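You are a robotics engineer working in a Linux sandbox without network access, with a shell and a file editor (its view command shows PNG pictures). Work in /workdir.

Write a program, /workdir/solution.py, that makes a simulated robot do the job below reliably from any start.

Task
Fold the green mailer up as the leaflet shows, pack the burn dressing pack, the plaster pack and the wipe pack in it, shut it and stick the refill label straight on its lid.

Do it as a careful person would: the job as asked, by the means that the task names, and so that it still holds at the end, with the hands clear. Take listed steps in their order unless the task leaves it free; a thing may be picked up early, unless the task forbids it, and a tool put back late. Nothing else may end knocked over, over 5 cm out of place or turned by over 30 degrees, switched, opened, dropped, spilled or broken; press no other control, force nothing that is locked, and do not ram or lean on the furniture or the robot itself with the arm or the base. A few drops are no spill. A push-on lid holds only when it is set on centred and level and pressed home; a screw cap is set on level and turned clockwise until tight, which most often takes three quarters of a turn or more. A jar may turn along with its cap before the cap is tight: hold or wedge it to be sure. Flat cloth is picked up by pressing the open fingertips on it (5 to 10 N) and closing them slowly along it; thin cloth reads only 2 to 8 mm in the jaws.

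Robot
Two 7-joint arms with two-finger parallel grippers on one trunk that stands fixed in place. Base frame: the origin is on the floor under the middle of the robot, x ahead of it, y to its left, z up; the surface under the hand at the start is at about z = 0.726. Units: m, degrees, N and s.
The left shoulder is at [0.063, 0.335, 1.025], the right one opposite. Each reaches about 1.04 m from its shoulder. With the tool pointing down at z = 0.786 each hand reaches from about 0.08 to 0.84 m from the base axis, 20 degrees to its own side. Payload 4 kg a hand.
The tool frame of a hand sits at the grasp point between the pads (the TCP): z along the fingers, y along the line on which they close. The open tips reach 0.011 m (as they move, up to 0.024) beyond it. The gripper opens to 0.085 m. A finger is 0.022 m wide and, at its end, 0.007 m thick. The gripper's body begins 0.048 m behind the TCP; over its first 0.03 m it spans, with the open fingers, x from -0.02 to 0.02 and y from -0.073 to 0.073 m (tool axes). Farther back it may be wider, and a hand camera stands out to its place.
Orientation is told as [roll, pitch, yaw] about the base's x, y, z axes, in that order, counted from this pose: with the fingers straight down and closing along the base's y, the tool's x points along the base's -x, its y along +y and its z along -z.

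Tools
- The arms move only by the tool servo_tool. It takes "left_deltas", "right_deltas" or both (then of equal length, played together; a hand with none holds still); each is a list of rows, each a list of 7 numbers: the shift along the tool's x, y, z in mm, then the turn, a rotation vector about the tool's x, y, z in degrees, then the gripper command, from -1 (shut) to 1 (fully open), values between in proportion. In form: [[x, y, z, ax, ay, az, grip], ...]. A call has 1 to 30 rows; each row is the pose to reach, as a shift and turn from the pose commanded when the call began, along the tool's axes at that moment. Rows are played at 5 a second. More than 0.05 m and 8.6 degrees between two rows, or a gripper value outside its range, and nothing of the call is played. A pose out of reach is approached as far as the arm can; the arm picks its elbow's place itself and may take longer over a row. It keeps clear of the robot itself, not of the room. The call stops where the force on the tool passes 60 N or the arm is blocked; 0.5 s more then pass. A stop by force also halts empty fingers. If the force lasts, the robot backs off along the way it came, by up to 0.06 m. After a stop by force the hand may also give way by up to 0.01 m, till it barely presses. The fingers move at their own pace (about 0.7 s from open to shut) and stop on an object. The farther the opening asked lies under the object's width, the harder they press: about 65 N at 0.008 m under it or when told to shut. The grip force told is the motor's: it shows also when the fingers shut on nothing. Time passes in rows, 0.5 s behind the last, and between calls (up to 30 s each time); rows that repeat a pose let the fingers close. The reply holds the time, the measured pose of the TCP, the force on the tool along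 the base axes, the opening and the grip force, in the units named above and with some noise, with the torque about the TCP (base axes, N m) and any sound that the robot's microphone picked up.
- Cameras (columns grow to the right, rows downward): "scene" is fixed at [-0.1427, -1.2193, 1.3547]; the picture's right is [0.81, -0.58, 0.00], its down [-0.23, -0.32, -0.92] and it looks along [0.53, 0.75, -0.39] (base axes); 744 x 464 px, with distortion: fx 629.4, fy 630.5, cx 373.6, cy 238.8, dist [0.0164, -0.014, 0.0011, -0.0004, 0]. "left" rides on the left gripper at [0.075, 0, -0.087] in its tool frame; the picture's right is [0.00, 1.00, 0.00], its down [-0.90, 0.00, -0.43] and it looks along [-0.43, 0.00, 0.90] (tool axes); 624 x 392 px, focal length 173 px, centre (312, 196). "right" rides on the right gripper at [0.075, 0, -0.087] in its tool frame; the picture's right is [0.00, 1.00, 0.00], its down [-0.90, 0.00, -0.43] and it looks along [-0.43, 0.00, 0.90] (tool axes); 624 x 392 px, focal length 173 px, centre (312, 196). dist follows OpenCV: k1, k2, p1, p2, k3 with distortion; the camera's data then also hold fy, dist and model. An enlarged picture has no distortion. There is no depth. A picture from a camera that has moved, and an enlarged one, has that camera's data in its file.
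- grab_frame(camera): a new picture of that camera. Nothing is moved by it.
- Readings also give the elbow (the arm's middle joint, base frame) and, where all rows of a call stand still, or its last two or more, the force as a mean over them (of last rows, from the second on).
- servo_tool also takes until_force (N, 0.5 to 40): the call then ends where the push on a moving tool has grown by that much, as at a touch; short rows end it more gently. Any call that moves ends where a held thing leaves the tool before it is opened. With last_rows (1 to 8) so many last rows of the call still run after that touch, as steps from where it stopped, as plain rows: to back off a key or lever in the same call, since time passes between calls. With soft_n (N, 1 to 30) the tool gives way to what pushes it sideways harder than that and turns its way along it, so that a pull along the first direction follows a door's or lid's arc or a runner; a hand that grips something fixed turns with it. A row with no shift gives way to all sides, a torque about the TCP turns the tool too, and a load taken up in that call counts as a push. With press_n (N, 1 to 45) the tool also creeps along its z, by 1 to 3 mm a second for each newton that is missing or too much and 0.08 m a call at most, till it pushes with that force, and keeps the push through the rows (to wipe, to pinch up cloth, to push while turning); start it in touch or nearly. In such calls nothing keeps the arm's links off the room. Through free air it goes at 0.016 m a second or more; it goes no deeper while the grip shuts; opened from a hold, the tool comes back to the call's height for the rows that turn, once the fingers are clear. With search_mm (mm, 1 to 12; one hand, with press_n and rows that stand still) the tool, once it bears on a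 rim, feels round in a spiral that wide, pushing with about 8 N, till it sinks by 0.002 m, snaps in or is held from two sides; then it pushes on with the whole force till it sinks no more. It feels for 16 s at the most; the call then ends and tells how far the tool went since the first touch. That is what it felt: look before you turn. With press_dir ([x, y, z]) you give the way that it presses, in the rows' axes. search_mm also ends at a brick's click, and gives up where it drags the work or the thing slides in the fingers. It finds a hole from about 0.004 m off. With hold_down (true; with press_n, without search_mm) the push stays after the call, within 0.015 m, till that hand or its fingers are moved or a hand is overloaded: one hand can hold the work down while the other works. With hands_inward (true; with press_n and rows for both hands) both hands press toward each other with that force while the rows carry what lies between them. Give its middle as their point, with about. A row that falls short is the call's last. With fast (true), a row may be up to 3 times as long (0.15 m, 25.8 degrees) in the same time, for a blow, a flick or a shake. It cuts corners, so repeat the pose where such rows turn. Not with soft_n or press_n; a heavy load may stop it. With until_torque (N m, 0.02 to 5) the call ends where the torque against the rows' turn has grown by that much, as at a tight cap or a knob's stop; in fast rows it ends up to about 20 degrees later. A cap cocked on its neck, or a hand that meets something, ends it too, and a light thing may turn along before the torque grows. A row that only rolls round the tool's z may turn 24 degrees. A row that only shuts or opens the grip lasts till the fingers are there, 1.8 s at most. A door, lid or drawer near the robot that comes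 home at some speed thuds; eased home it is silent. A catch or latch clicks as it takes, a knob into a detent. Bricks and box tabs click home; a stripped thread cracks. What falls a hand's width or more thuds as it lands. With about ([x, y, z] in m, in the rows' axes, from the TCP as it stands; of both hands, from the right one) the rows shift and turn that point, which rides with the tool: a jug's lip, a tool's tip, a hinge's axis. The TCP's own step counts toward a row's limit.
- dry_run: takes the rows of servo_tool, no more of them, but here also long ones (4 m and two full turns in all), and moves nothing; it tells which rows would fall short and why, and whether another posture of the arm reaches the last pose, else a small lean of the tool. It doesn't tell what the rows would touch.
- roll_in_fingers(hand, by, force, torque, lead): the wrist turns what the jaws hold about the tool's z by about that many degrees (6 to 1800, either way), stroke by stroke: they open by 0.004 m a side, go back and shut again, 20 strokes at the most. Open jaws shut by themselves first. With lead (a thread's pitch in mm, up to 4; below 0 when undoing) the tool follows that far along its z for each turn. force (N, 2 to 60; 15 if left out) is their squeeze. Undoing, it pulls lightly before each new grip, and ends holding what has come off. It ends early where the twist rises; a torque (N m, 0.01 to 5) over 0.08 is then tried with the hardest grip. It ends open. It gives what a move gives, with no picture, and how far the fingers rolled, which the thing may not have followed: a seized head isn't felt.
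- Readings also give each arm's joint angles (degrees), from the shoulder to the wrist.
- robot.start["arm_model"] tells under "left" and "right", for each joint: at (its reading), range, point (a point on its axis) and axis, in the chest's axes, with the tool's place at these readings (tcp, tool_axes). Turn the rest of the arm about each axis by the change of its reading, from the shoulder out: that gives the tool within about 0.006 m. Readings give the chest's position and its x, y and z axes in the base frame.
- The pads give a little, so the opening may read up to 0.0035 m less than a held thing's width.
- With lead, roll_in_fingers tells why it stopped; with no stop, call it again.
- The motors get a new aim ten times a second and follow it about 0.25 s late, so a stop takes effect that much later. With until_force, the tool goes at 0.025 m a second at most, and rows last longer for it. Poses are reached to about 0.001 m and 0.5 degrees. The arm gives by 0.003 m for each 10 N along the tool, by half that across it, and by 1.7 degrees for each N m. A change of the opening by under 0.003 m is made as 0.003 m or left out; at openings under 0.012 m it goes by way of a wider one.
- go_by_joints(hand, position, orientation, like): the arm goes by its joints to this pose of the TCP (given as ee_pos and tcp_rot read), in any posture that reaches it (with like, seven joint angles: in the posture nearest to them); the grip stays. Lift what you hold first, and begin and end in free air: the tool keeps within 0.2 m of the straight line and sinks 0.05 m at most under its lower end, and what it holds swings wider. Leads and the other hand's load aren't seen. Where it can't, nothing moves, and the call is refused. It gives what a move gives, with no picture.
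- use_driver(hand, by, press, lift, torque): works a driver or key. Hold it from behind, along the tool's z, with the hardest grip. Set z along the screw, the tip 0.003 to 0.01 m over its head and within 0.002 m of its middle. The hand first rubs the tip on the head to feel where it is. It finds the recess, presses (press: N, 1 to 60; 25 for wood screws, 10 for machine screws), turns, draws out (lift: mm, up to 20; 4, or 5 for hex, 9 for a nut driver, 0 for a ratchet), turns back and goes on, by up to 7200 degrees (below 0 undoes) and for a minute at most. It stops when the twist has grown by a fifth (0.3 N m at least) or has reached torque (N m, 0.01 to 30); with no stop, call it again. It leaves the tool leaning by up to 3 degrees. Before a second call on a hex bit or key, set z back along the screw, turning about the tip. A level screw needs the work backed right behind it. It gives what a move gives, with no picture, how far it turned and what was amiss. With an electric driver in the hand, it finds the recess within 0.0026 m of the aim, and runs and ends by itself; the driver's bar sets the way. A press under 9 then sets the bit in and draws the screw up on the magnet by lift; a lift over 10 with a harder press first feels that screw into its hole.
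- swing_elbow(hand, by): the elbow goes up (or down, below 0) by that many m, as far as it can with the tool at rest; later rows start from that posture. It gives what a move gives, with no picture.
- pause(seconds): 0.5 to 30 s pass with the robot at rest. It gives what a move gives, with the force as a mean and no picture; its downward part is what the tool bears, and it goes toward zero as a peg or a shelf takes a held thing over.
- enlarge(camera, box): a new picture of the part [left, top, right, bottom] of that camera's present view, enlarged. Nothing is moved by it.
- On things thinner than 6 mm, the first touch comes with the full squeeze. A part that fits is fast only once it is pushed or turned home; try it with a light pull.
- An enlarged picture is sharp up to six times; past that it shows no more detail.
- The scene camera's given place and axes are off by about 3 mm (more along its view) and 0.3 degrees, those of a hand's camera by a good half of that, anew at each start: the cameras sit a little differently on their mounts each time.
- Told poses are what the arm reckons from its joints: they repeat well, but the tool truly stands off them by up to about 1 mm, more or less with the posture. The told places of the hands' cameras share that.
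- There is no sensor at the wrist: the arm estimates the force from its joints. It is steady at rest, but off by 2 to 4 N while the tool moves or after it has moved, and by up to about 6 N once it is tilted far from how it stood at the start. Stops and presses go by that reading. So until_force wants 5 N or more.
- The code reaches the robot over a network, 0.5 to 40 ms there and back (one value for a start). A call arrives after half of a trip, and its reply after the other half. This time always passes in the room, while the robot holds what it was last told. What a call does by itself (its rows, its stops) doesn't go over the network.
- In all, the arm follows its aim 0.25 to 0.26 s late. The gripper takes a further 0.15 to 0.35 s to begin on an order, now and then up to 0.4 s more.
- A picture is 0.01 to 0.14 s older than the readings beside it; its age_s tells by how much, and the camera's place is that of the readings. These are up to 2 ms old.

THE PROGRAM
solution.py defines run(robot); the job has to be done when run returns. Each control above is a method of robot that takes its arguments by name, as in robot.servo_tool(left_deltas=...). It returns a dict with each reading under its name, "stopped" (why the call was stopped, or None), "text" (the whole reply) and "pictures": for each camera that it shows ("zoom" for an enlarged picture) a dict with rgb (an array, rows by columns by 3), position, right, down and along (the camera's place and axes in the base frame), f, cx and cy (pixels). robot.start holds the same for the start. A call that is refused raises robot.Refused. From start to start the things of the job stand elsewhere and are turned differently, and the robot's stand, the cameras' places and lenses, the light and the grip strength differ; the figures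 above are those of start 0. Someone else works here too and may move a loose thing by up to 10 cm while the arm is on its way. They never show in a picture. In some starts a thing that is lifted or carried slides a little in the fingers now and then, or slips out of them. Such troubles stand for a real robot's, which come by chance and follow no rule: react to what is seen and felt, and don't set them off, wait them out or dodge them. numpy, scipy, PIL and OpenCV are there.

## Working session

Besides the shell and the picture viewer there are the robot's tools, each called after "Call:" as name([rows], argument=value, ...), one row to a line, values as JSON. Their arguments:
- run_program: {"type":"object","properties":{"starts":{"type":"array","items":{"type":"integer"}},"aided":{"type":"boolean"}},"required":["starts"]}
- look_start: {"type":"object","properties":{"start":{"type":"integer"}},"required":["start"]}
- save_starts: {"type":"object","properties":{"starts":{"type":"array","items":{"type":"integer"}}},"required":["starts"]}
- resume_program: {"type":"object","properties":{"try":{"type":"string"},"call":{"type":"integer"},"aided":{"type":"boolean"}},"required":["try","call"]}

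Start 0 reads:
time: 0.0
left_ee_pos: [0.3761, -0.0058, 1.0409]
left_tcp_rot: [0.0, 0.0, 0.0]
left_force: [0.0, 0.0, 0.0]
left_ft_torque: [0.0, 0.0, 0.0]
left_finger_gap: 0.0853
left_grasp_force: 0.1
left_joint angles: [31.0, 23.3, -23.7, 80.1, 9.3, 78.5, 125.2]
left_elbow: [0.204, 0.2499, 1.4122]
right_ee_pos: [0.451, -0.4352, 1.0717]
right_tcp_rot: [0.0, 0.0, 0.0]
right_force: [0.0, 0.0, 0.0]
right_ft_torque: [0.0, 0.0, 0.0]
right_finger_gap: 0.0853
right_grasp_force: 0.0
right_joint angles: [35.5, 23.8, 75.5, 88.3, -23.0, 85.7, -139.6]
right_elbow: [0.209, -0.2359, 1.4071]
chest position: [0.0001, -0.0001, 1.0248]
chest axes: [[1.0, -0.0001, 0.0], [0.0001, 1.0, 0.0], [0.0, 0.0, 1.0]]
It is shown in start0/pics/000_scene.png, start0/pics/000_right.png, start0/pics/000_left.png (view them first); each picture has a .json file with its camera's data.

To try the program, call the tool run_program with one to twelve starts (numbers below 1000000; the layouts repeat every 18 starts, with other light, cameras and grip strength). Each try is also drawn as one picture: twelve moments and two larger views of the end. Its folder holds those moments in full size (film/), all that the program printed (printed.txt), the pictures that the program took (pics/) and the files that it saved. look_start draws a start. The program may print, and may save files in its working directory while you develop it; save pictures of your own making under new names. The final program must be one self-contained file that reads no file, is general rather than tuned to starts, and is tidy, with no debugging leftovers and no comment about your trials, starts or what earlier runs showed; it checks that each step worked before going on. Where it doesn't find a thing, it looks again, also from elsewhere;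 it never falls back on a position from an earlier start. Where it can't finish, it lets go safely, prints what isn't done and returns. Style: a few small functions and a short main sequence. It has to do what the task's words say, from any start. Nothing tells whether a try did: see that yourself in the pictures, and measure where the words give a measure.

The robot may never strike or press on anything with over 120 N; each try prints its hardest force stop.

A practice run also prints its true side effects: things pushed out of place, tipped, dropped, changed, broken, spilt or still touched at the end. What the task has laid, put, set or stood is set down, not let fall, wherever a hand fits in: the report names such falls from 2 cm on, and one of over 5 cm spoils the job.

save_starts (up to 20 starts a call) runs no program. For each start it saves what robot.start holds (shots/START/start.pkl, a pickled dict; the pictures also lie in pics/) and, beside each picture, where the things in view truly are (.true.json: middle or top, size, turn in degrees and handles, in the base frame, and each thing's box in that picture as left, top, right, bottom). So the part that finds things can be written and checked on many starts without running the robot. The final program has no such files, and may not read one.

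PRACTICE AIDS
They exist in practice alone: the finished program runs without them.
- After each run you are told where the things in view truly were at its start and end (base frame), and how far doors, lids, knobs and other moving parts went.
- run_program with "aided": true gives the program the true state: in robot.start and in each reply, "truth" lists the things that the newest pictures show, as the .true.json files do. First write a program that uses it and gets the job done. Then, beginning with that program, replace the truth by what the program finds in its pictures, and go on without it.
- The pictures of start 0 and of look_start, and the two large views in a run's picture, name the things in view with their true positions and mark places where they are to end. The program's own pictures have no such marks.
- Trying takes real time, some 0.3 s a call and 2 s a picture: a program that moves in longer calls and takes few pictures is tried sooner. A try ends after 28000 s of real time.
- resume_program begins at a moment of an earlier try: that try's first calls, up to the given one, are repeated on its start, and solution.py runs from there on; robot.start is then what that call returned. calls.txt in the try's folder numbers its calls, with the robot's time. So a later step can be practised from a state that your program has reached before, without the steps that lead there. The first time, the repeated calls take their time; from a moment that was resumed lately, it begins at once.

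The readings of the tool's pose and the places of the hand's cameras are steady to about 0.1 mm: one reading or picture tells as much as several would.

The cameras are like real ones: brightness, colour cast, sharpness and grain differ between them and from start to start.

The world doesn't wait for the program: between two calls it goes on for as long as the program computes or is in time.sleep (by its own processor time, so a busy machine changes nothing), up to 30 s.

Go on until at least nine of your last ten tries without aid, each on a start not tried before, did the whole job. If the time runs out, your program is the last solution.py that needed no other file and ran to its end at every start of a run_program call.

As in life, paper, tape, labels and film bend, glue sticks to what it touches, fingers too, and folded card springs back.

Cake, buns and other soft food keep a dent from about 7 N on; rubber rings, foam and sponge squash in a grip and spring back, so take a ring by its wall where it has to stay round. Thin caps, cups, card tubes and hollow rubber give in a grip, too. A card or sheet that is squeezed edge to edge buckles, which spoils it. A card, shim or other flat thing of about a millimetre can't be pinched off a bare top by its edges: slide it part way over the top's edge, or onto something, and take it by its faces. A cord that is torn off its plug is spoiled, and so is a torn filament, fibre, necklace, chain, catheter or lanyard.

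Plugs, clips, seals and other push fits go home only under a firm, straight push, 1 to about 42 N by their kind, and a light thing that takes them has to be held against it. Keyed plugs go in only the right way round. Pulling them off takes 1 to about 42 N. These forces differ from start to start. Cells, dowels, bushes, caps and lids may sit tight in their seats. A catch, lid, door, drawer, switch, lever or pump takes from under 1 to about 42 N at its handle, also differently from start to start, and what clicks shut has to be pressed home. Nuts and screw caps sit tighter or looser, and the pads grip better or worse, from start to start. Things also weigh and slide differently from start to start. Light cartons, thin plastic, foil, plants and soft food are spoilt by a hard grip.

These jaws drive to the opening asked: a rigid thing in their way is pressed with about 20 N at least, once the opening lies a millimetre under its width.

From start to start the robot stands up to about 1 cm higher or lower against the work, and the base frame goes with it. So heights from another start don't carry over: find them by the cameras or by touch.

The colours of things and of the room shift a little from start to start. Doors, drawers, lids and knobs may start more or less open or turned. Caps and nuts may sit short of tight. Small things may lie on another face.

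```bash
cd /workdir; ls -laR . | head -60; for f in start0/pics/*.json; do echo $f; cat $f; echo; done; nproc; free -g
```

```text
.:
total 16
drwxr-xr-x  4 agent agent 4096 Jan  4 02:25 .
drwxr-xr-x 22 root  root  4096 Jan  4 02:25 ..
drwxr-xr-x  2 agent agent 4096 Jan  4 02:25 pics
drwxr-xr-x  3 agent agent 4096 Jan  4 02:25 start0

./pics:
total 8
drwxr-xr-x 2 agent agent 4096 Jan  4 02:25 .
drwxr-xr-x 4 agent agent 4096 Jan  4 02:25 ..

./start0:
total 12
drwxr-xr-x 3 agent agent 4096 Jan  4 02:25 .
drwxr-xr-x 4 agent agent 4096 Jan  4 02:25 ..
drwxr-xr-x 2 agent agent 4096 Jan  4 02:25 pics

./start0/pics:
total 1240
drwxr-xr-x 2 agent agent   4096 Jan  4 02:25 .
drwxr-xr-x 3 agent agent   4096 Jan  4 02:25 ..
-rw-r--r-- 1 agent agent    194 Jan  1  1970 000_left.json
-rw-r--r-- 1 agent agent 372323 Jan  1  1970 000_left.png
-rw-r--r-- 1 agent agent    196 Jan  1  1970 000_right.json
-rw-r--r-- 1 agent agent 386239 Jan  1  1970 000_right.png
-rw-r--r-- 1 agent agent    277 Jan  1  1970 000_scene.json
-rw-r--r-- 1 agent agent 485164 Jan  1  1970 000_scene.png
start0/pics/000_left.json
{"position": [0.3006, -0.0065, 1.1284], "right": [0.0003, 1.0, 0.0012], "down": [0.903, -0.0009, 0.4298], "along": [0.4298, 0.0009, -0.903], "f": 173.1, "cx": 312.0, "cy": 196.0, "age_s": 0.029}
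start0/pics/000_right.json
{"position": [0.3761, -0.4338, 1.1589], "right": [0.0005, 1.0, 0.0009], "down": [0.9032, -0.0009, 0.4292], "along": [0.4293, 0.0005, -0.9032], "f": 173.1, "cx": 312.0, "cy": 196.0, "age_s": 0.043}
start0/pics/000_scene.json
{"position": [-0.1427, -1.2193, 1.3547], "right": [0.8139, -0.5809, 0.0], "down": [-0.2283, -0.3199, -0.9195], "along": [0.5342, 0.7484, -0.393], "f": 629.4, "cx": 373.6, "cy": 238.8, "fy": 630.5, "dist": [0.0164, -0.014, 0.0011, -0.0004, 0], "model": "radial", "age_s": 0.084}
2
               total        used        free      shared  buff/cache   available
Mem:               3           0           3           0           0           3
Swap:              0           0           0
```

View /workdir/start0/pics/000_scene.png

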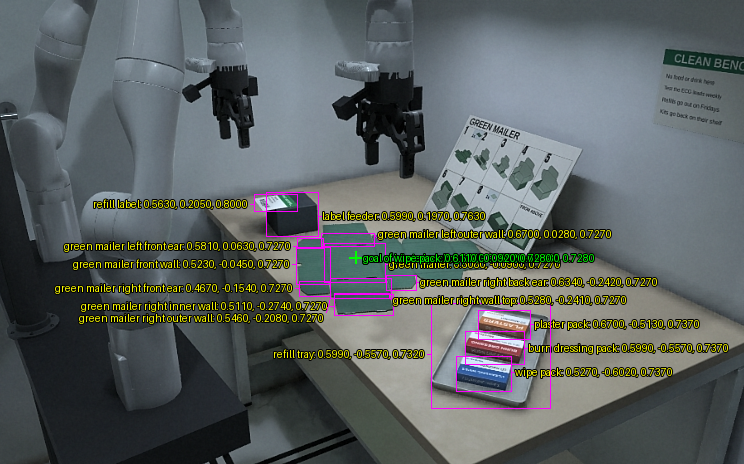

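View /workdir/start0/pics/000_right.png

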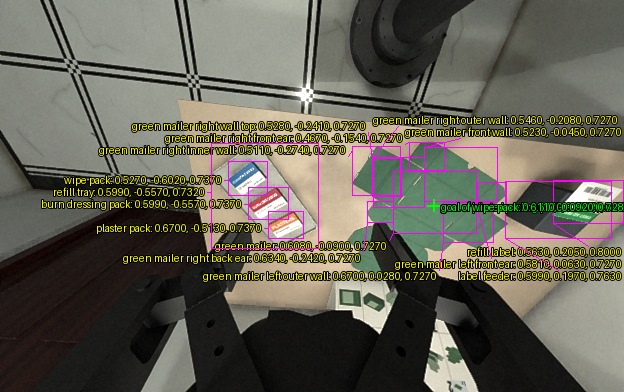

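View /workdir/start0/pics/000_left.png

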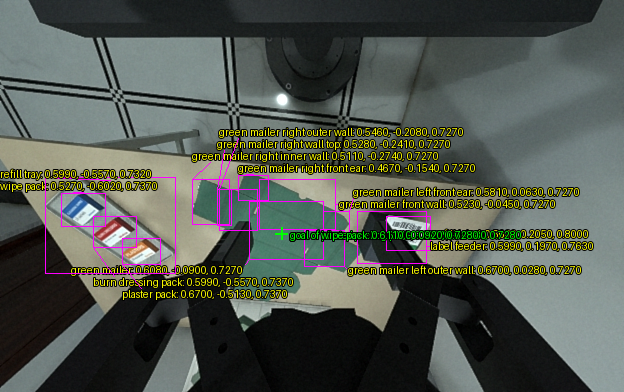

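Call:
save_starts(starts=[0,1,2,3,4,5,6,7,8,9,10,11,12,13,14,15,16,17])

```text
shots/0: start.pkl, pics/000_scene.true.json, pics/000_right.true.json, pics/000_left.true.json
shots/1: start.pkl, pics/000_scene.true.json, pics/000_right.true.json, pics/000_left.true.json
shots/2: start.pkl, pics/000_scene.true.json, pics/000_right.true.json, pics/000_left.true.json
shots/3: start.pkl, pics/000_scene.true.json, pics/000_right.true.json, pics/000_left.true.json
shots/4: start.pkl, pics/000_scene.true.json, pics/000_right.true.json, pics/000_left.true.json
shots/5: start.pkl, pics/000_scene.true.json, pics/000_right.true.json, pics/000_left.true.json
shots/6: start.pkl, pics/000_scene.true.json, pics/000_right.true.json, pics/000_left.true.json
shots/7: start.pkl, pics/000_scene.true.json, pics/000_right.true.json, pics/000_left.true.json
shots/8: start.pkl, pics/000_scene.true.json, pics/000_right.true.json, pics/000_left.true.json
shots/9: start.pkl, pics/000_scene.true.json, pics/000_right.true.json, pics/000_left.true.json
shots/10: start.pkl, pics/000_scene.true.json, pics/000_right.true.json, pics/000_left.true.json
shots/11: start.pkl, pics/000_scene.true.json, pics/000_right.true.json, pics/000_left.true.json
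shots/12: start.pkl, pics/000_scene.true.json, pics/000_right.true.json, pics/000_left.true.json
shots/13: start.pkl, pics/000_scene.true.json, pics/000_right.true.json, pics/000_left.true.json
shots/14: start.pkl, pics/000_scene.true.json, pics/000_right.true.json, pics/000_left.true.json
shots/15: start.pkl, pics/000_scene.true.json, pics/000_right.true.json, pics/000_left.true.json
shots/16: start.pkl, pics/000_scene.true.json, pics/000_right.true.json, pics/000_left.true.json
shots/17: start.pkl, pics/000_scene.true.json, pics/000_right.true.json, pics/000_left.true.json
```

```bash
cd /workdir; ls shots/0 shots/0/pics; cat shots/0/pics/000_scene.true.json; echo; python3 -c "
import pickle
d=pickle.load(open('shots/0/start.pkl','rb'))
for k,v in d.items():
    if k=='pictures':
        for c,p in v.items(): print(c,{a:(b if a!='rgb' else b.shape) for a,b in p.items()})
    else: print(k,':',v)
"; python3 -V; pip list 2>/dev/null
```

```text
shots/0:
pics
start.pkl

shots/0/pics:
000_left.json
000_left.png
000_left.true.json
000_right.json
000_right.png
000_right.true.json
000_scene.json
000_scene.png
000_scene.true.json
{"time_s": 0.0, "things": [{"name": "green mailer", "centre": [0.608, -0.09, 0.727], "size": [0.196, 0.123, 0.003], "yaw": -118.0, "tilt": 0, "foot_top_z": [0.725, 0.728], "box": [324, 243, 385, 282]}, {"name": "burn dressing pack", "centre": [0.599, -0.557, 0.737], "size": [0.096, 0.052, 0.016], "yaw": 122.0, "tilt": 0, "foot_top_z": [0.729, 0.745], "box": [465, 331, 524, 364]}, {"name": "green mailer inside", "top": [0.611, -0.092, 0.728], "size": [0.152, 0.096], "yaw": -118.0}, {"name": "plaster pack", "centre": [0.67, -0.513, 0.737], "size": [0.088, 0.05, 0.016], "yaw": 120.0, "tilt": 0, "foot_top_z": [0.729, 0.745], "box": [478, 310, 530, 339]},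 {"name": "wipe pack", "centre": [0.527, -0.602, 0.737], "size": [0.082, 0.054, 0.016], "yaw": 124.0, "tilt": 0, "foot_top_z": [0.729, 0.745], "box": [456, 356, 511, 391]}, {"name": "refill label", "centre": [0.563, 0.205, 0.8], "size": [0.102, 0.092, 0.0], "yaw": -102.0, "tilt": 0, "foot_top_z": [0.8, 0.801], "box": [254, 194, 297, 211]}, {"name": "green mailer front wall", "centre": [0.523, -0.045, 0.727], "moves": "turns", "axis": [0.47, 0.88, 0.0], "pivot": [0.553, -0.061, 0.727], "now": 0.0, "shut_open": [90.0, 0.0], "box": [296, 247, 330, 284]}, {"name": "green mailer right front ear", "centre": [0.467, -0.154, 0.727], "handles": [[0.46, -0.175, 0.727]], "moves": "turns", "axis": [-0.88, 0.47, 0.0], "pivot": [0.478, -0.129, 0.727], "now": -0.0, "shut_open": [90.0, 0.0], "box": [299, 281, 330, 296]}, {"name": "green mailer left front ear", "centre": [0.581, 0.063, 0.727], "handles": [[0.595, 0.08, 0.727]], "moves": "turns", "axis": [0.88, -0.47, 0.0], "pivot": [0.566, 0.039, 0.727], "now": -0.0, "shut_open": [90.0, 0.0], "box": [297, 238, 323, 248]}, {"name": "green mailer right inner wall", "centre": [0.511, -0.274, 0.727], "handles": [[0.498, -0.297, 0.727]], "moves": "turns", "axis": [-0.88, 0.47, 0.0], "pivot": [0.526, -0.244, 0.727], "now": 0.0, "shut_open": [90.0, 0.0], "box": [334, 294, 393, 315]}, {"name": "refill tray", "centre": [0.599, -0.557, 0.732], "size": [0.156, 0.29, 0.014], "yaw": 122.0, "tilt": 0, "foot_top_z": [0.725, 0.739], "box": [431, 303, 550, 408]}, {"name": "green mailer right wall top", "centre": [0.528, -0.241, 0.727], "moves": "turns", "axis": [-0.88, 0.47, 0.0], "pivot": [0.53, -0.238, 0.727], "now": 0.0, "shut_open": [90.0, 0.0], "box": [334, 293, 389, 298]}, {"name": "green mailer right outer wall", "centre": [0.546, -0.208, 0.727],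 "moves": "turns", "axis": [-0.88, 0.47, 0.0], "pivot": [0.562, -0.177, 0.727], "now": 0.0, "shut_open": [90.0, 0.0], "box": [330, 278, 391, 298]}, {"name": "label feeder", "centre": [0.599, 0.197, 0.763], "size": [0.12, 0.118, 0.075], "yaw": -102.0, "tilt": 0, "foot_top_z": [0.725, 0.8], "box": [266, 192, 318, 236]}, {"name": "green mailer left outer wall", "centre": [0.67, 0.028, 0.727], "moves": "turns", "axis": [0.88, -0.47, 0.0], "pivot": [0.654, -0.003, 0.727], "now": 0.0, "shut_open": [90.0, 0.0], "box": [321, 233, 374, 246]}, {"name": "green mailer right back ear", "centre": [0.634, -0.242, 0.727], "handles": [[0.621, -0.26, 0.727]], "moves": "turns", "axis": [-0.88, 0.47, 0.0], "pivot": [0.649, -0.219, 0.727], "now": 0.0, "shut_open": [90.0, 0.0], "box": [386, 275, 416, 290]}]}
stopped : None
text : time: 0.0
left_ee_pos: [0.3761, -0.0058, 1.0409]
left_tcp_rot: [0.0, 0.0, 0.0]
left_force: [0.0, 0.0, 0.0]
left_ft_torque: [0.0, 0.0, 0.0]
left_finger_gap: 0.0853
left_grasp_force: 0.1
left_joint angles: [31.0, 23.3, -23.7, 80.1, 9.3, 78.5, 125.2]
left_elbow: [0.204, 0.2499, 1.4122]
right_ee_pos: [0.451, -0.4352, 1.0717]
right_tcp_rot: [0.0, 0.0, 0.0]
right_force: [0.0, 0.0, 0.0]
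right_ft_torque: [0.0, 0.0, 0.0]
right_finger_gap: 0.0853
right_grasp_force: 0.0
right_joint angles: [35.5, 23.8, 75.5, 88.3, -23.0, 85.7, -139.6]
right_elbow: [0.209, -0.2359, 1.4071]
chest position: [0.0001, -0.0001, 1.0248]
chest axes: [[1.0, -0.0001, 0.0], [0.0001, 1.0, 0.0], [0.0, 0.0, 1.0]]
time : 0.0
left_ee_pos : [0.3761, -0.0058, 1.0409]
left_tcp_rot : [0.0, 0.0, 0.0]
left_force : [0.0, 0.0, 0.0]
left_ft_torque : [0.0, 0.0, 0.0]
left_finger_gap : 0.0853
left_grasp_force : 0.1
left_joint angles : [31.0, 23.3, -23.7, 80.1, 9.3, 78.5, 125.2]
left_elbow : [0.204, 0.2499, 1.4122]
right_ee_pos : [0.451, -0.4352, 1.0717]
right_tcp_rot : [0.0, 0.0, 0.0]
right_force : [0.0, 0.0, 0.0]
right_ft_torque : [0.0, 0.0, 0.0]
right_finger_gap : 0.0853
right_grasp_force : 0.0
right_joint angles : [35.5, 23.8, 75.5, 88.3, -23.0, 85.7, -139.6]
right_elbow : [0.209, -0.2359, 1.4071]
chest position : [0.0001, -0.0001, 1.0248]
chest axes : [[1.0, -0.0001, 0.0], [0.0001, 1.0, 0.0], [0.0, 0.0, 1.0]]
scene {'position': array([-0.1427, -1.2193,  1.3547]), 'right': array([ 0.8139, -0.5809,  0.    ]), 'down': array([-0.2283, -0.3199, -0.9195]), 'along': array([ 0.5342,  0.7484, -0.393 ]), 'f': 629.4, 'cx': 373.6, 'cy': 238.8, 'fy': 630.5, 'dist': array([ 0.0164, -0.014 ,  0.0011, -0.0004,  0.    ]), 'model': 'radial', 'age_s': 0.084, 'rgb': (464, 744, 3)}
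right {'position': array([ 0.3761, -0.4338,  1.1589]), 'right': array([5.e-04, 1.e+00, 9.e-04]), 'down': array([ 9.032e-01, -9.000e-04,  4.292e-01]), 'along': array([ 4.293e-01,  5.000e-04, -9.032e-01]), 'f': 173.1, 'cx': 312.0, 'cy': 196.0, 'age_s': 0.043, 'rgb': (392, 624, 3)}
left {'position': array([ 0.3006, -0.0065,  1.1284]), 'right': array([3.0e-04, 1.0e+00, 1.2e-03]), 'down': array([ 9.030e-01, -9.000e-04,  4.298e-01]), 'along': array([ 4.298e-01,  9.000e-04, -9.030e-01]), 'f': 173.1, 'cx': 312.0, 'cy': 196.0, 'age_s': 0.029, 'rgb': (392, 624, 3)}
arm_model : {'left': {'at': [31.03, 23.34, -23.66, 80.07, 9.33, 78.5, 125.2], 'range': [[-175.0, 175.0], [-126.0, 126.0], [-175.0, 175.0], [2.0, 145.0], [-175.0, 175.0], [-117.0, 117.0], [-175.0, 175.0]], 'point': [[0.06, 0.33, -0.1284], [0.0628, 0.3346, 0.0], [0.1375, 0.2971, 0.1932], [0.2039, 0.2503, 0.3873], [0.3165, 0.0796, 0.3468], [0.3762, -0.0054, 0.3257], [0.3761, -0.0055, 0.1583]], 'axis': [[0.0, 0.0, -1.0], [0.5155, 0.8569, 0.0], [0.3395, -0.2043, 0.9182], [0.7879, 0.5949, -0.159], [0.5646, -0.801, -0.1992], [0.8174, 0.5761, -0.0001], [0.0, -0.0003, -1.0]], 'slides': [False, False, False, False, False, False, False], 'tcp': [0.3761, -0.0055, 0.0162], 'tool_axes': [[-1.0, 0.0004, 0.0], [0.0004, 1.0, -0.0003], [0.0, -0.0003, -1.0]]}, 'right': {'at': [35.53, 23.82, 75.48, 88.35, -23.02, 85.7, -139.55], 'range': [[-175.0, 175.0], [-126.0, 126.0], [-175.0, 175.0], [2.0, 145.0], [-175.0, 175.0], [-117.0, 117.0], [-175.0, 175.0]], 'point': [[0.06, -0.33, -0.1284], [0.0631, -0.3344, 0.0], [0.136, -0.2902, 0.1925], [0.2088, -0.2362, 0.3824], [0.3705, -0.3666, 0.3643], [0.451, -0.435, 0.3564], [0.451, -0.435, 0.1889]], 'axis': [[0.0, 0.0, 1.0], [-0.5812, 0.8138, 0.0], [-0.3286, -0.2347, -0.9148], [0.5749, 0.7188, -0.3909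], [-0.7585, 0.6474, 0.0749], [0.6492, 0.7606, -0.001], [0.0006, 0.0008, 1.0]], 'slides': [False, False, False, False, False, False, False], 'tcp': [0.4509, -0.4352, 0.0469], 'tool_axes': [[-1.0, 0.0005, 0.0006], [0.0005, 1.0, -0.0008], [-0.0006, -0.0008, -1.0]]}}
Python 3.13.15
```

View /workdir/shots/0/pics/000_scene.png

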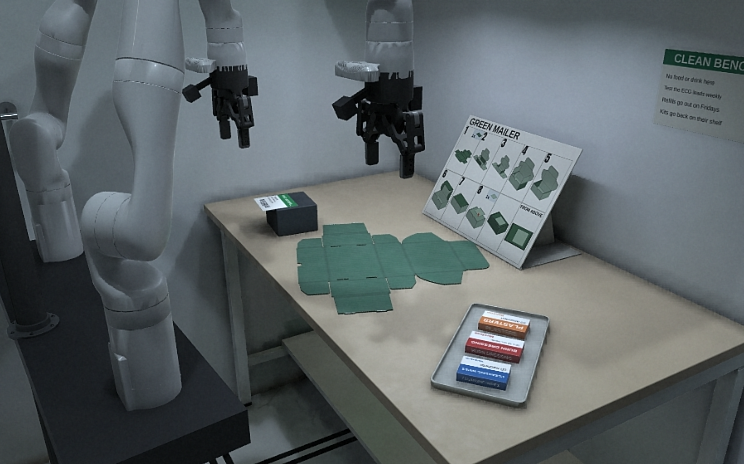

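```bash
cd /workdir; mkdir -p dev; python3 -c "
from PIL import Image
W,H=496,309
im=Image.new('RGB',(W*3,H*6))
for i in range(18):
    im.paste(Image.open(f'shots/{i}/pics/000_scene.png').resize((W,H)),((i%3)*W,(i//3)*H))
im.save('dev/all.png')
"
python3 - <<'E'
import json,pickle
for i in range(18):
    T={}
    for c in ['scene','left','right']:
        for t in json.load(open(f'/workdir/shots/{i}/pics/000_{c}.true.json'))['things']: T[t['name']]=t
    d=pickle.load(open(f'/workdir/shots/{i}/start.pkl','rb'))
    print(i, d['left_ee_pos'],d['right_ee_pos'],d['pictures']['scene']['position'])
    for n,t in T.items():
        if 'moves' not in t: print('   ',n,t.get('centre',t.get('top')),t['size'],t['yaw'])
E
cat > solution.py <<'E'
def run(robot):
    robot.enlarge(camera="scene", box=[410,105,600,275])
    robot.enlarge(camera="scene", box=[430,115,554,192])
    robot.enlarge(camera="scene", box=[470,135,594,212])
    robot.enlarge(camera="scene", box=[415,165,539,242])
    robot.enlarge(camera="scene", box=[440,190,564,267])
    robot.enlarge(camera="scene", box=[280,200,500,330])
    robot.enlarge(camera="scene", box=[230,170,354,247])
E
```

```text
0 [0.3761, -0.0058, 1.0409] [0.451, -0.4352, 1.0717] [-0.1427 -1.2193  1.3547]
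    green mailer [0.608, -0.09, 0.727] [0.196, 0.123, 0.003] -118.0
    burn dressing pack [0.599, -0.557, 0.737] [0.096, 0.052, 0.016] 122.0
    green mailer inside [0.611, -0.092, 0.728] [0.152, 0.096] -118.0
    plaster pack [0.67, -0.513, 0.737] [0.088, 0.05, 0.016] 120.0
    wipe pack [0.527, -0.602, 0.737] [0.082, 0.054, 0.016] 124.0
    refill label [0.563, 0.205, 0.8] [0.102, 0.092, 0.0] -102.0
    refill tray [0.599, -0.557, 0.732] [0.156, 0.29, 0.014] 122.0
    label feeder [0.599, 0.197, 0.763] [0.12, 0.118, 0.075] -102.0
1 [0.5283, 0.1304, 0.9813] [0.4221, -0.3422, 1.0686] [-0.0661 -1.013   1.4064]
    green mailer [0.69, -0.058, 0.73] [0.196, 0.123, 0.003] 60.0
    burn dressing pack [0.617, -0.412, 0.74] [0.096, 0.052, 0.016] 53.0
    green mailer inside [0.687, -0.056, 0.731] [0.152, 0.096] 60.0
    plaster pack [0.683, -0.462, 0.74] [0.088, 0.05, 0.016] 51.0
    wipe pack [0.549, -0.361, 0.74] [0.082, 0.054, 0.016] 55.0
    refill label [0.673, 0.366, 0.803] [0.102, 0.092, 0.0] -69.0
2 [0.3753, 0.0287, 1.0057] [0.5532, -0.5104, 0.9817] [-0.3343 -0.9536  1.2576]
    green mailer [0.595, -0.08, 0.726] [0.196, 0.123, 0.003] -104.0
    burn dressing pack [0.626, -0.524, 0.737] [0.096, 0.052, 0.016] -140.0
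    green mailer inside [0.599, -0.081, 0.728] [0.152, 0.096] -104.0
    plaster pack [0.573, -0.46, 0.737] [0.088, 0.05, 0.016] -142.0
    wipe pack [0.681, -0.589, 0.737] [0.082, 0.054, 0.016] -138.0
    refill label [0.69, 0.258, 0.8] [0.102, 0.092, 0.0] -111.0
    refill tray [0.626, -0.524, 0.732] [0.156, 0.29, 0.014] -140.0
3 [0.4554, 0.0615, 1.0235] [0.5077, -0.3674, 0.9689] [ 0.125  -0.9501  1.0565]
    green mailer [0.562, -0.014, 0.733] [0.196, 0.123, 0.003] -120.0
    burn dressing pack [0.502, -0.464, 0.743] [0.096, 0.052, 0.016] -5.0
    green mailer inside [0.565, -0.016, 0.734] [0.152, 0.096] -120.0
    plaster pack [0.494, -0.547, 0.743] [0.088, 0.05, 0.016] -7.0
    wipe pack [0.509, -0.379, 0.743] [0.082, 0.054, 0.016] -3.0
    refill label [0.587, 0.291, 0.806] [0.102, 0.092, 0.0] -61.0
    refill tray [0.502, -0.464, 0.738] [0.156, 0.29, 0.014] -5.0
4 [0.3745, -0.0301, 1.0012] [0.4264, -0.5361, 1.0726] [-0.0211 -1.2977  1.2169]
    green mailer [0.589, -0.164, 0.727] [0.196, 0.123, 0.003] -32.0
    burn dressing pack [0.578, -0.557, 0.738] [0.096, 0.052, 0.016] -73.0
    green mailer inside [0.591, -0.161, 0.729] [0.152, 0.096] -32.0
    plaster pack [0.498, -0.581, 0.738] [0.088, 0.05, 0.016] -75.0
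    wipe pack [0.659, -0.531, 0.738] [0.082, 0.054, 0.016] -71.0
    refill label [0.577, 0.225, 0.801] [0.102, 0.092, 0.0] -115.0
    refill tray [0.578, -0.557, 0.733] [0.156, 0.29, 0.014] -73.0
    label feeder [0.61, 0.21, 0.763] [0.12, 0.118, 0.075] -115.0
5 [0.4564, 0.0555, 0.9807] [0.506, -0.3083, 1.0071] [ 0.1227 -1.1951  1.4083]
    green mailer [0.598, 0.013, 0.727] [0.196, 0.123, 0.003] -53.0
    burn dressing pack [0.643, -0.429, 0.737] [0.096, 0.052, 0.016] 110.0
    green mailer inside [0.601, 0.015, 0.728] [0.152, 0.096] -53.0
    plaster pack [0.721, -0.401, 0.737] [0.088, 0.05, 0.016] 108.0
    wipe pack [0.563, -0.458, 0.737] [0.082, 0.054, 0.016] 112.0
    refill label [0.471, 0.314, 0.8] [0.102, 0.092, 0.0] -77.0
    refill tray [0.643, -0.429, 0.732] [0.156, 0.29, 0.014] 110.0
    label feeder [0.507, 0.322, 0.763] [0.12, 0.118, 0.075] -77.0
6 [0.4563, 0.0553, 0.9763] [0.5334, -0.3296, 1.0091] [-0.2422 -1.4825  1.2702]
    green mailer [0.567, 0.004, 0.727] [0.196, 0.123, 0.003] -95.0
    burn dressing pack [0.612, -0.397, 0.738] [0.096, 0.052, 0.016] -113.0
    green mailer inside [0.571, 0.003, 0.729] [0.152, 0.096] -95.0
    plaster pack [0.536, -0.365, 0.738] [0.088, 0.05, 0.016] -115.0
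    wipe pack [0.691, -0.429, 0.738] [0.082, 0.054, 0.016] -111.0
    refill label [0.54, 0.365, 0.801] [0.102, 0.092, 0.0] -94.0
    refill tray [0.612, -0.397, 0.733] [0.156, 0.29, 0.014] -113.0
7 [0.5074, 0.1949, 1.053] [0.4726, -0.2677, 1.0534] [ 0.3423 -0.926   1.1326]
    green mailer [0.558, 0.082, 0.723] [0.196, 0.123, 0.003] -71.0
    burn dressing pack [0.772, -0.388, 0.734] [0.096, 0.052, 0.016] 172.0
    green mailer inside [0.562, 0.083, 0.725] [0.152, 0.096] -71.0
    plaster pack [0.783, -0.306, 0.734] [0.088, 0.05, 0.016] 170.0
    wipe pack [0.761, -0.473, 0.734] [0.082, 0.054, 0.016] 174.0
    refill label [0.602, 0.397, 0.797] [0.102, 0.092, 0.0] -109.0
    label feeder [0.637, 0.384, 0.759] [0.12, 0.118, 0.075] -109.0
8 [0.5191, 0.1622, 0.9826] [0.4517, -0.3023, 1.0814] [ 0.0731 -0.737   1.3001]
    green mailer [0.581, 0.034, 0.737] [0.196, 0.123, 0.003] -69.0
    burn dressing pack [0.607, -0.409, 0.747] [0.096, 0.052, 0.016] -14.0
    green mailer inside [0.585, 0.035, 0.738] [0.152, 0.096] -69.0
    plaster pack [0.587, -0.489, 0.747] [0.088, 0.05, 0.016] -16.0
    wipe pack [0.627, -0.326, 0.747] [0.082, 0.054, 0.016] -12.0
    refill label [0.615, 0.386, 0.81] [0.102, 0.092, 0.0] -83.0
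    label feeder [0.652, 0.391, 0.773] [0.12, 0.118, 0.075] -83.0
9 [0.3756, 0.0215, 1.0543] [0.4696, -0.4156, 1.0828] [ 0.2341 -0.8774  1.1966]
    green mailer [0.557, -0.024, 0.738] [0.196, 0.123, 0.003] -107.0
    burn dressing pack [0.566, -0.413, 0.749] [0.096, 0.052, 0.016] -85.0
    green mailer inside [0.561, -0.025, 0.74] [0.152, 0.096] -107.0
    plaster pack [0.483, -0.42, 0.749] [0.088, 0.05, 0.016] -87.0
    wipe pack [0.65, -0.406, 0.749] [0.082, 0.054, 0.016] -83.0
    refill label [0.522, 0.287, 0.812] [0.102, 0.092, 0.0] -80.0
    refill tray [0.566, -0.413, 0.744] [0.156, 0.29, 0.014] -85.0
10 [0.3752, 0.0271, 1.0122] [0.5561, -0.4458, 0.9824] [ 0.2007 -1.0175  1.0606]
    green mailer [0.582, -0.061, 0.723] [0.196, 0.123, 0.003] -82.0
    burn dressing pack [0.589, -0.516, 0.734] [0.096, 0.052, 0.016] 109.0
    green mailer inside [0.586, -0.06, 0.725] [0.152, 0.096] -82.0
    plaster pack [0.668, -0.489, 0.734] [0.088, 0.05, 0.016] 107.0
    wipe pack [0.509, -0.543, 0.734] [0.082, 0.054, 0.016] 111.0
    refill label [0.614, 0.28, 0.797] [0.102, 0.092, 0.0] -115.0
    refill tray [0.589, -0.516, 0.729] [0.156, 0.29, 0.014] 109.0
11 [0.5342, 0.0966, 0.9737] [0.5229, -0.4913, 1.005] [ 0.2689 -1.0075  1.197 ]
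    green mailer [0.584, -0.021, 0.723] [0.196, 0.123, 0.003] -121.0
    burn dressing pack [0.5, -0.445, 0.734] [0.096, 0.052, 0.016] 167.0
    green mailer inside [0.587, -0.023, 0.725] [0.152, 0.096] -121.0
    plaster pack [0.52, -0.364, 0.734] [0.088, 0.05, 0.016] 165.0
    wipe pack [0.481, -0.528, 0.734] [0.082, 0.054, 0.016] 169.0
    refill label [0.593, 0.35, 0.797] [0.102, 0.092, 0.0] -111.0
    refill tray [0.5, -0.445, 0.729] [0.156, 0.29, 0.014] 167.0
    label feeder [0.628, 0.337, 0.759] [0.12, 0.118, 0.075] -111.0
12 [0.4336, 0.1521, 1.0524] [0.4904, -0.234, 0.9983] [ 0.0329 -0.7069  1.1485]
    green mailer [0.617, 0.078, 0.726] [0.196, 0.123, 0.003] -88.0
    burn dressing pack [0.692, -0.373, 0.737] [0.096, 0.052, 0.016] 144.0
    green mailer inside [0.621, 0.078, 0.728] [0.152, 0.096] -88.0
    plaster pack [0.741, -0.306, 0.737] [0.088, 0.05, 0.016] 142.0
    wipe pack [0.642, -0.442, 0.737] [0.082, 0.054, 0.016] 146.0
    refill label [0.638, 0.397, 0.8] [0.102, 0.092, 0.0] -102.0
    refill tray [0.692, -0.373, 0.732] [0.156, 0.29, 0.014] 144.0
13 [0.5105, 0.1849, 1.0086] [0.532, -0.3323, 0.9885] [ 0.4283 -0.9502  1.0956]
    green mailer [0.588, 0.103, 0.733] [0.196, 0.123, 0.003] -81.0
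    burn dressing pack [0.665, -0.332, 0.744] [0.096, 0.052, 0.016] -10.0
    green mailer inside [0.592, 0.104, 0.735] [0.152, 0.096] -81.0
    plaster pack [0.651, -0.414, 0.744] [0.088, 0.05, 0.016] -12.0
    wipe pack [0.68, -0.248, 0.744] [0.082, 0.054, 0.016] -8.0
    refill label [0.463, 0.404, 0.807] [0.102, 0.092, 0.0] -78.0
    refill tray [0.665, -0.332, 0.739] [0.156, 0.29, 0.014] -10.0
    label feeder [0.499, 0.411, 0.769] [0.12, 0.118, 0.075] -78.0
14 [0.508, 0.3467, 1.0043] [0.3383, -0.5401, 1.0615] [ 0.1309 -0.947   1.074 ]
    green mailer [0.652, 0.229, 0.726] [0.196, 0.123, 0.003] 149.0
    burn dressing pack [0.695, -0.226, 0.737] [0.096, 0.052, 0.016] -80.0
    green mailer inside [0.65, 0.226, 0.728] [0.152, 0.096] 149.0
    plaster pack [0.613, -0.241, 0.737] [0.088, 0.05, 0.016] -82.0
    wipe pack [0.779, -0.212, 0.737] [0.082, 0.054, 0.016] -78.0
    refill label [0.598, 0.521, 0.8] [0.102, 0.092, 0.0] -70.0
    label feeder [0.633, 0.534, 0.762] [0.12, 0.118, 0.075] -70.0
15 [0.4446, 0.1143, 1.0617] [0.5362, -0.3251, 1.0058] [ 0.2317 -0.886   1.1232]
    green mailer [0.586, 0.061, 0.736] [0.196, 0.123, 0.003] -126.0
    burn dressing pack [0.71, -0.402, 0.746] [0.096, 0.052, 0.016] -177.0
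    green mailer inside [0.589, 0.059, 0.737] [0.152, 0.096] -126.0
    plaster pack [0.705, -0.319, 0.746] [0.088, 0.05, 0.016] -179.0
    wipe pack [0.715, -0.487, 0.746] [0.082, 0.054, 0.016] -174.0
    refill label [0.631, 0.395, 0.809] [0.102, 0.092, 0.0] -122.0
    refill tray [0.71, -0.402, 0.741] [0.156, 0.29, 0.014] -177.0
16 [0.448, 0.1029, 1.0434] [0.5029, -0.3747, 1.02] [ 0.1164 -0.9069  1.0595]
    green mailer [0.563, -0.019, 0.728] [0.196, 0.123, 0.003] -107.0
    burn dressing pack [0.689, -0.461, 0.739] [0.096, 0.052, 0.016] 179.0
    green mailer inside [0.567, -0.02, 0.73] [0.152, 0.096] -107.0
    plaster pack [0.69, -0.378, 0.739] [0.088, 0.05, 0.016] 177.0
    wipe pack [0.687, -0.546, 0.739] [0.082, 0.054, 0.016] -179.0
    refill label [0.631, 0.305, 0.802] [0.102, 0.092, 0.0] -94.0
    refill tray [0.689, -0.461, 0.734] [0.156, 0.29, 0.014] 179.0
17 [0.4535, 0.0772, 1.0648] [0.3012, -0.7351, 1.0464] [ 0.1671 -1.5382  1.1565]
    green mailer [0.57, -0.016, 0.731] [0.196, 0.123, 0.003] -117.0
    burn dressing pack [0.699, -0.492, 0.742] [0.096, 0.052, 0.016] 180.0
    green mailer inside [0.573, -0.017, 0.733] [0.152, 0.096] -117.0
    plaster pack [0.7, -0.409, 0.742] [0.088, 0.05, 0.016] 178.0
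    wipe pack [0.698, -0.577, 0.742] [0.082, 0.054, 0.016] -178.0
    refill label [0.599, 0.295, 0.805] [0.102, 0.092, 0.0] -87.0
    label feeder [0.636, 0.297, 0.767] [0.12, 0.118, 0.075] -87.0
```

View /workdir/dev/all.png

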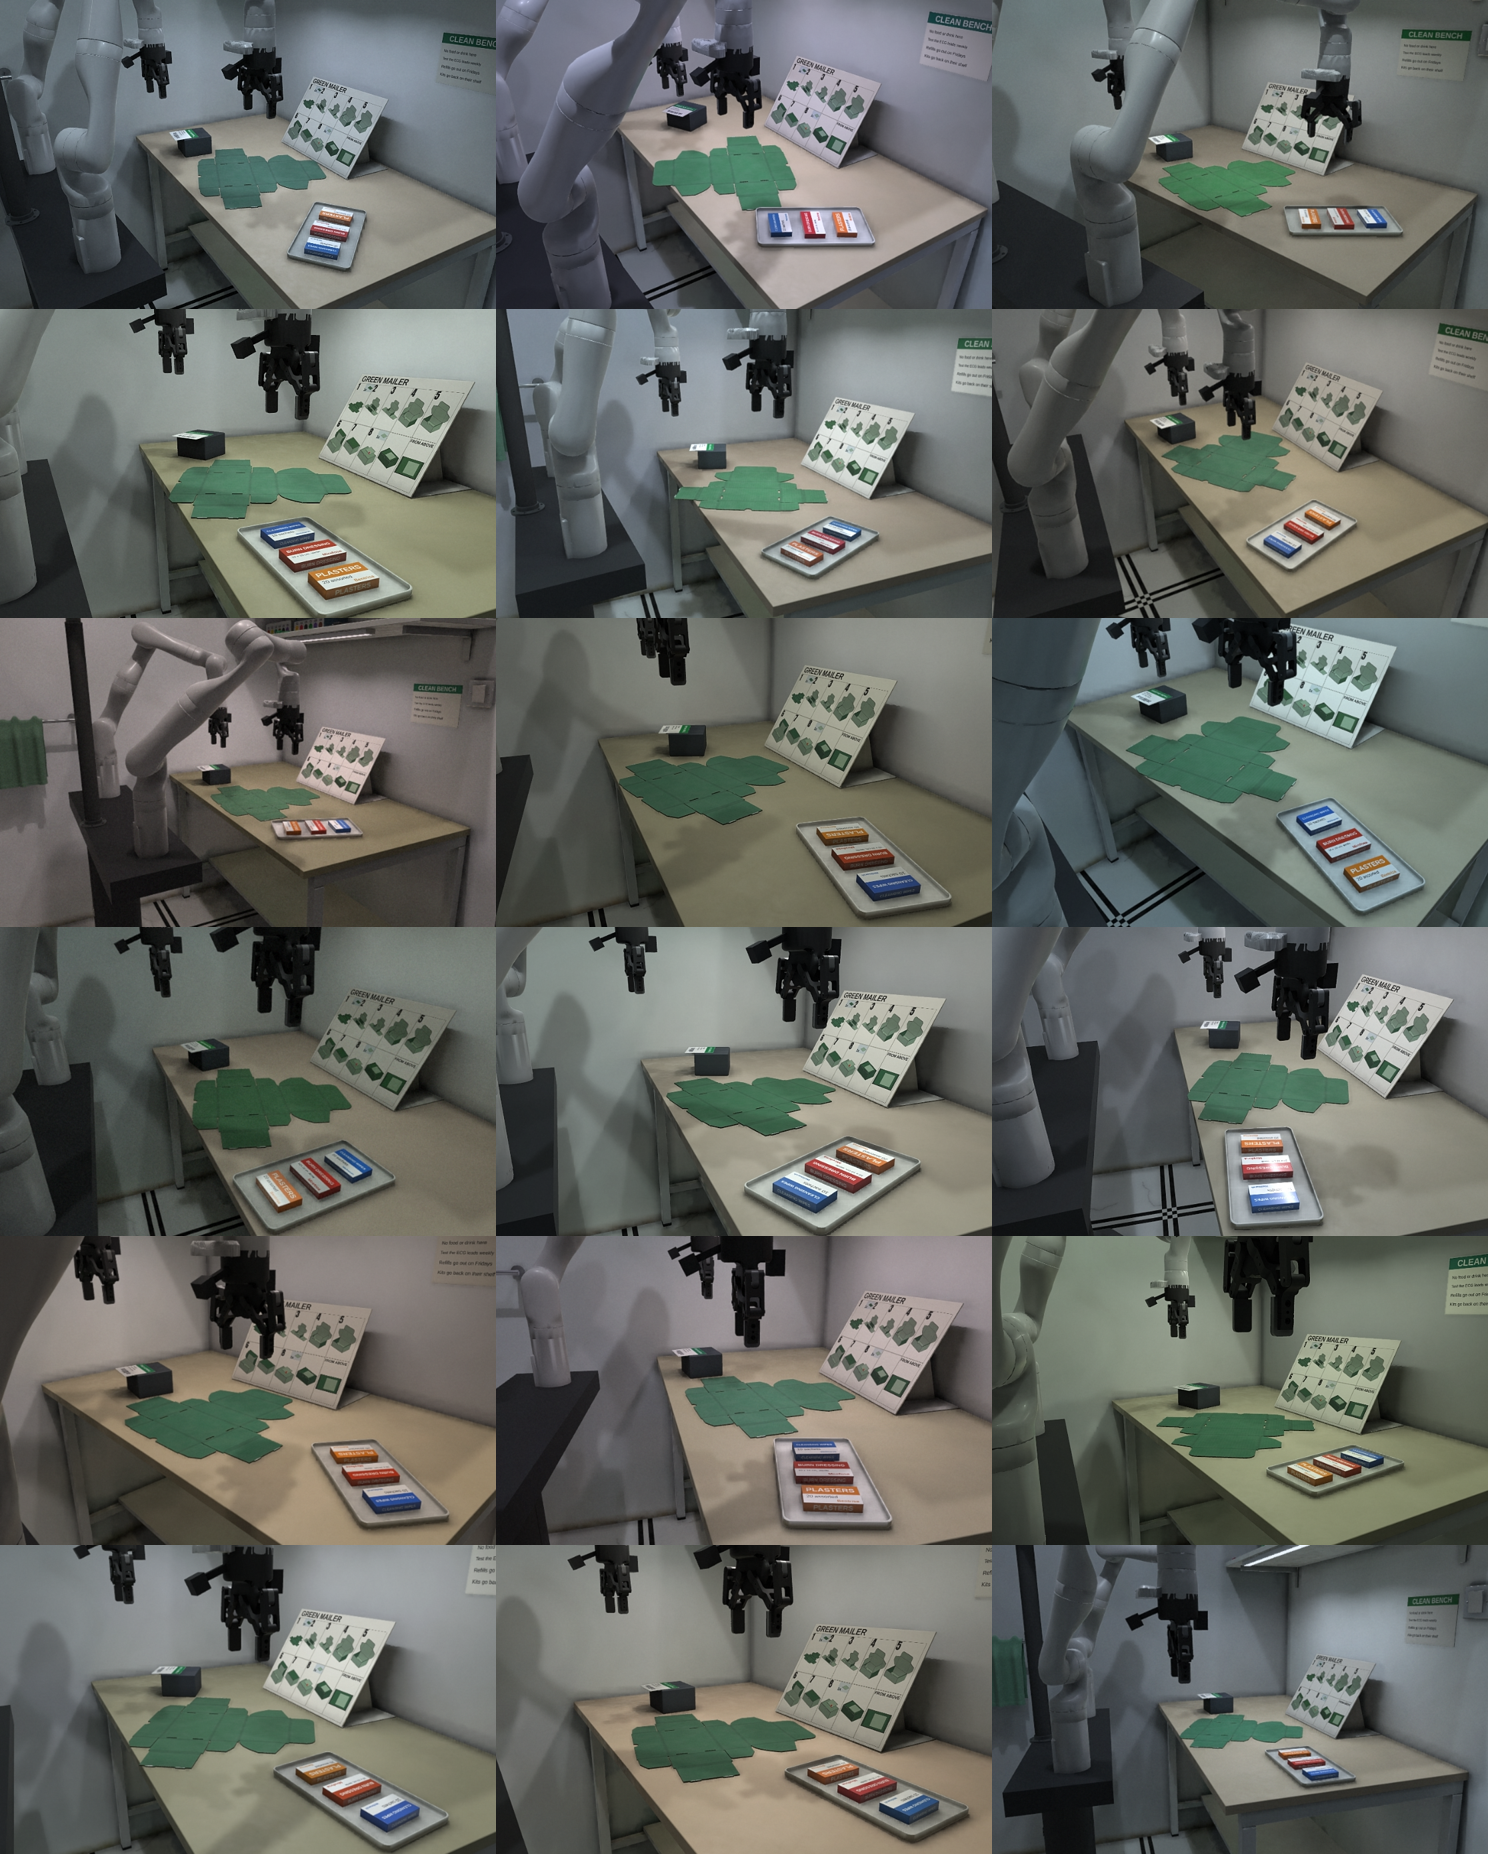

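Call:
run_program(starts=[0], aided=true)

```text
start 0: the program ran to its end; ended at 0 s after 7 calls; force stops 0; side effects: none; picture: runs/002_start0/film.png
truly, at the start (base frame, m): green mailer middle [0.608, -0.09, 0.727], turned -118.0 degrees; burn dressing pack middle [0.599, -0.557, 0.737], turned 122.0 degrees; green mailer inside top [0.611, -0.092, 0.728], turned -118.0 degrees; plaster pack middle [0.67, -0.513, 0.737], turned 120.0 degrees; wipe pack middle [0.527, -0.602, 0.737], turned 124.0 degrees; refill label middle [0.563, 0.205, 0.8], turned -102.0 degrees; green mailer front wall middle [0.523, -0.045, 0.727], turned to 0.0 degrees (shut 90.0, open 0.0); green mailer right front ear middle [0.467, -0.154, 0.727], turned to -0.0 degrees (shut 90.0, open 0.0); green mailer left front ear middle [0.581, 0.063, 0.727], turned to -0.0 degrees (shut 90.0, open 0.0); green mailer right inner wall middle [0.511, -0.274, 0.727], turned to 0.0 degrees (shut 90.0, open 0.0); refill tray middle [0.599, -0.557, 0.732], turned 122.0 degrees; green mailer right wall top middle [0.528, -0.241, 0.727], turned to 0.0 degrees (shut 90.0, open 0.0); green mailer right outer wall middle [0.546, -0.208, 0.727], turned to 0.0 degrees (shut 90.0, open 0.0); label feeder middle [0.599, 0.197, 0.763], turned -102.0 degrees; green mailer left outer wall middle [0.67, 0.028, 0.727], turned to 0.0 degrees (shut 90.0, open 0.0); green mailer right back ear middle [0.634, -0.242, 0.727], turned to 0.0 degrees (shut 90.0, open 0.0)
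truly, at the end (base frame, m): green mailer middle [0.608, -0.09, 0.727], turned -118.0 degrees; burn dressing pack middle [0.599, -0.557, 0.737], turned 122.0 degrees; green mailer inside top [0.611, -0.092, 0.728], turned -118.0 degrees; plaster pack middle [0.67, -0.513, 0.737], turned 120.0 degrees; wipe pack middle [0.527, -0.602, 0.737], turned 124.0 degrees; refill label middle [0.563, 0.205, 0.8], turned -102.0 degrees; green mailer front wall middle [0.523, -0.045, 0.727], turned to 0.0 degrees (shut 90.0, open 0.0); green mailer right front ear middle [0.467, -0.154, 0.727], turned to -0.0 degrees (shut 90.0, open 0.0); green mailer left front ear middle [0.581, 0.063, 0.727], turned to -0.0 degrees (shut 90.0, open 0.0); green mailer right inner wall middle [0.511, -0.274, 0.727], turned to 0.0 degrees (shut 90.0, open 0.0); refill tray middle [0.599, -0.557, 0.732], turned 122.0 degrees; green mailer right wall top middle [0.528, -0.241, 0.727], turned to 0.0 degrees (shut 90.0, open 0.0); green mailer right outer wall middle [0.546, -0.208, 0.727], turned to 0.0 degrees (shut 90.0, open 0.0); label feeder middle [0.599, 0.197, 0.763], turned -102.0 degrees; green mailer left outer wall middle [0.67, 0.028, 0.727], turned to 0.0 degrees (shut 90.0, open 0.0); green mailer right back ear middle [0.634, -0.242, 0.727], turned to 0.0 degrees (shut 90.0, open 0.0)
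truly, parts that move: green mailer front wall turns from 90 (shut) to 0 (open) degrees: 0 at the start, 0 to 0 on the way, 0 at the end; green mailer right front ear turns from 90 (shut) to 0 (open) degrees: -0 at the start, -0 to -0 on the way, -0 at the end; green mailer left front ear turns from 90 (shut) to 0 (open) degrees: -0 at the start, -0 to -0 on the way, -0 at the end; green mailer right inner wall turns from 90 (shut) to 0 (open) degrees: 0 at the start, 0 to 0 on the way, 0 at the end; green mailer right wall top turns from 90 (shut) to 0 (open) degrees: 0 at the start, 0 to 0 on the way, 0 at the end; green mailer right outer wall turns from 90 (shut) to 0 (open) degrees: 0 at the start, 0 to 0 on the way, 0 at the end; green mailer left outer wall turns from 90 (shut) to 0 (open) degrees: 0 at the start, 0 to 0 on the way, 0 at the end; green mailer right back ear turns from 90 (shut) to 0 (open) degrees: 0 at the start, 0 to 0 on the way, 0 at the end
```

```bash
cd /workdir; ls -R runs | head -50; cat runs/002_start0/calls.txt
```

```text
runs:
002_start0

runs/002_start0:
calls.txt
film
film.png
pics
printed.txt
solution.py

runs/002_start0/film:
00_0s.png
01_0s.png
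02_0s.png
03_0s.png
04_0s.png
05_0s.png
06_0s.png
07_0s.png
08_0s.png
09_0s.png
10_0s.png
11_0s.png

runs/002_start0/pics:
000_left.json
000_left.png
000_right.json
000_right.png
000_scene.json
000_scene.png
001_zoom.json
001_zoom.png
002_zoom.json
002_zoom.png
003_zoom.json
003_zoom.png
004_zoom.json
004_zoom.png
005_zoom.json
005_zoom.png
006_zoom.json
006_zoom.png
007_zoom.json
007_zoom.png
1 0.0 s enlarge
2 0.1 s enlarge
3 0.1 s enlarge
4 0.2 s enlarge
5 0.2 s enlarge
6 0.3 s enlarge
7 0.3 s enlarge
```

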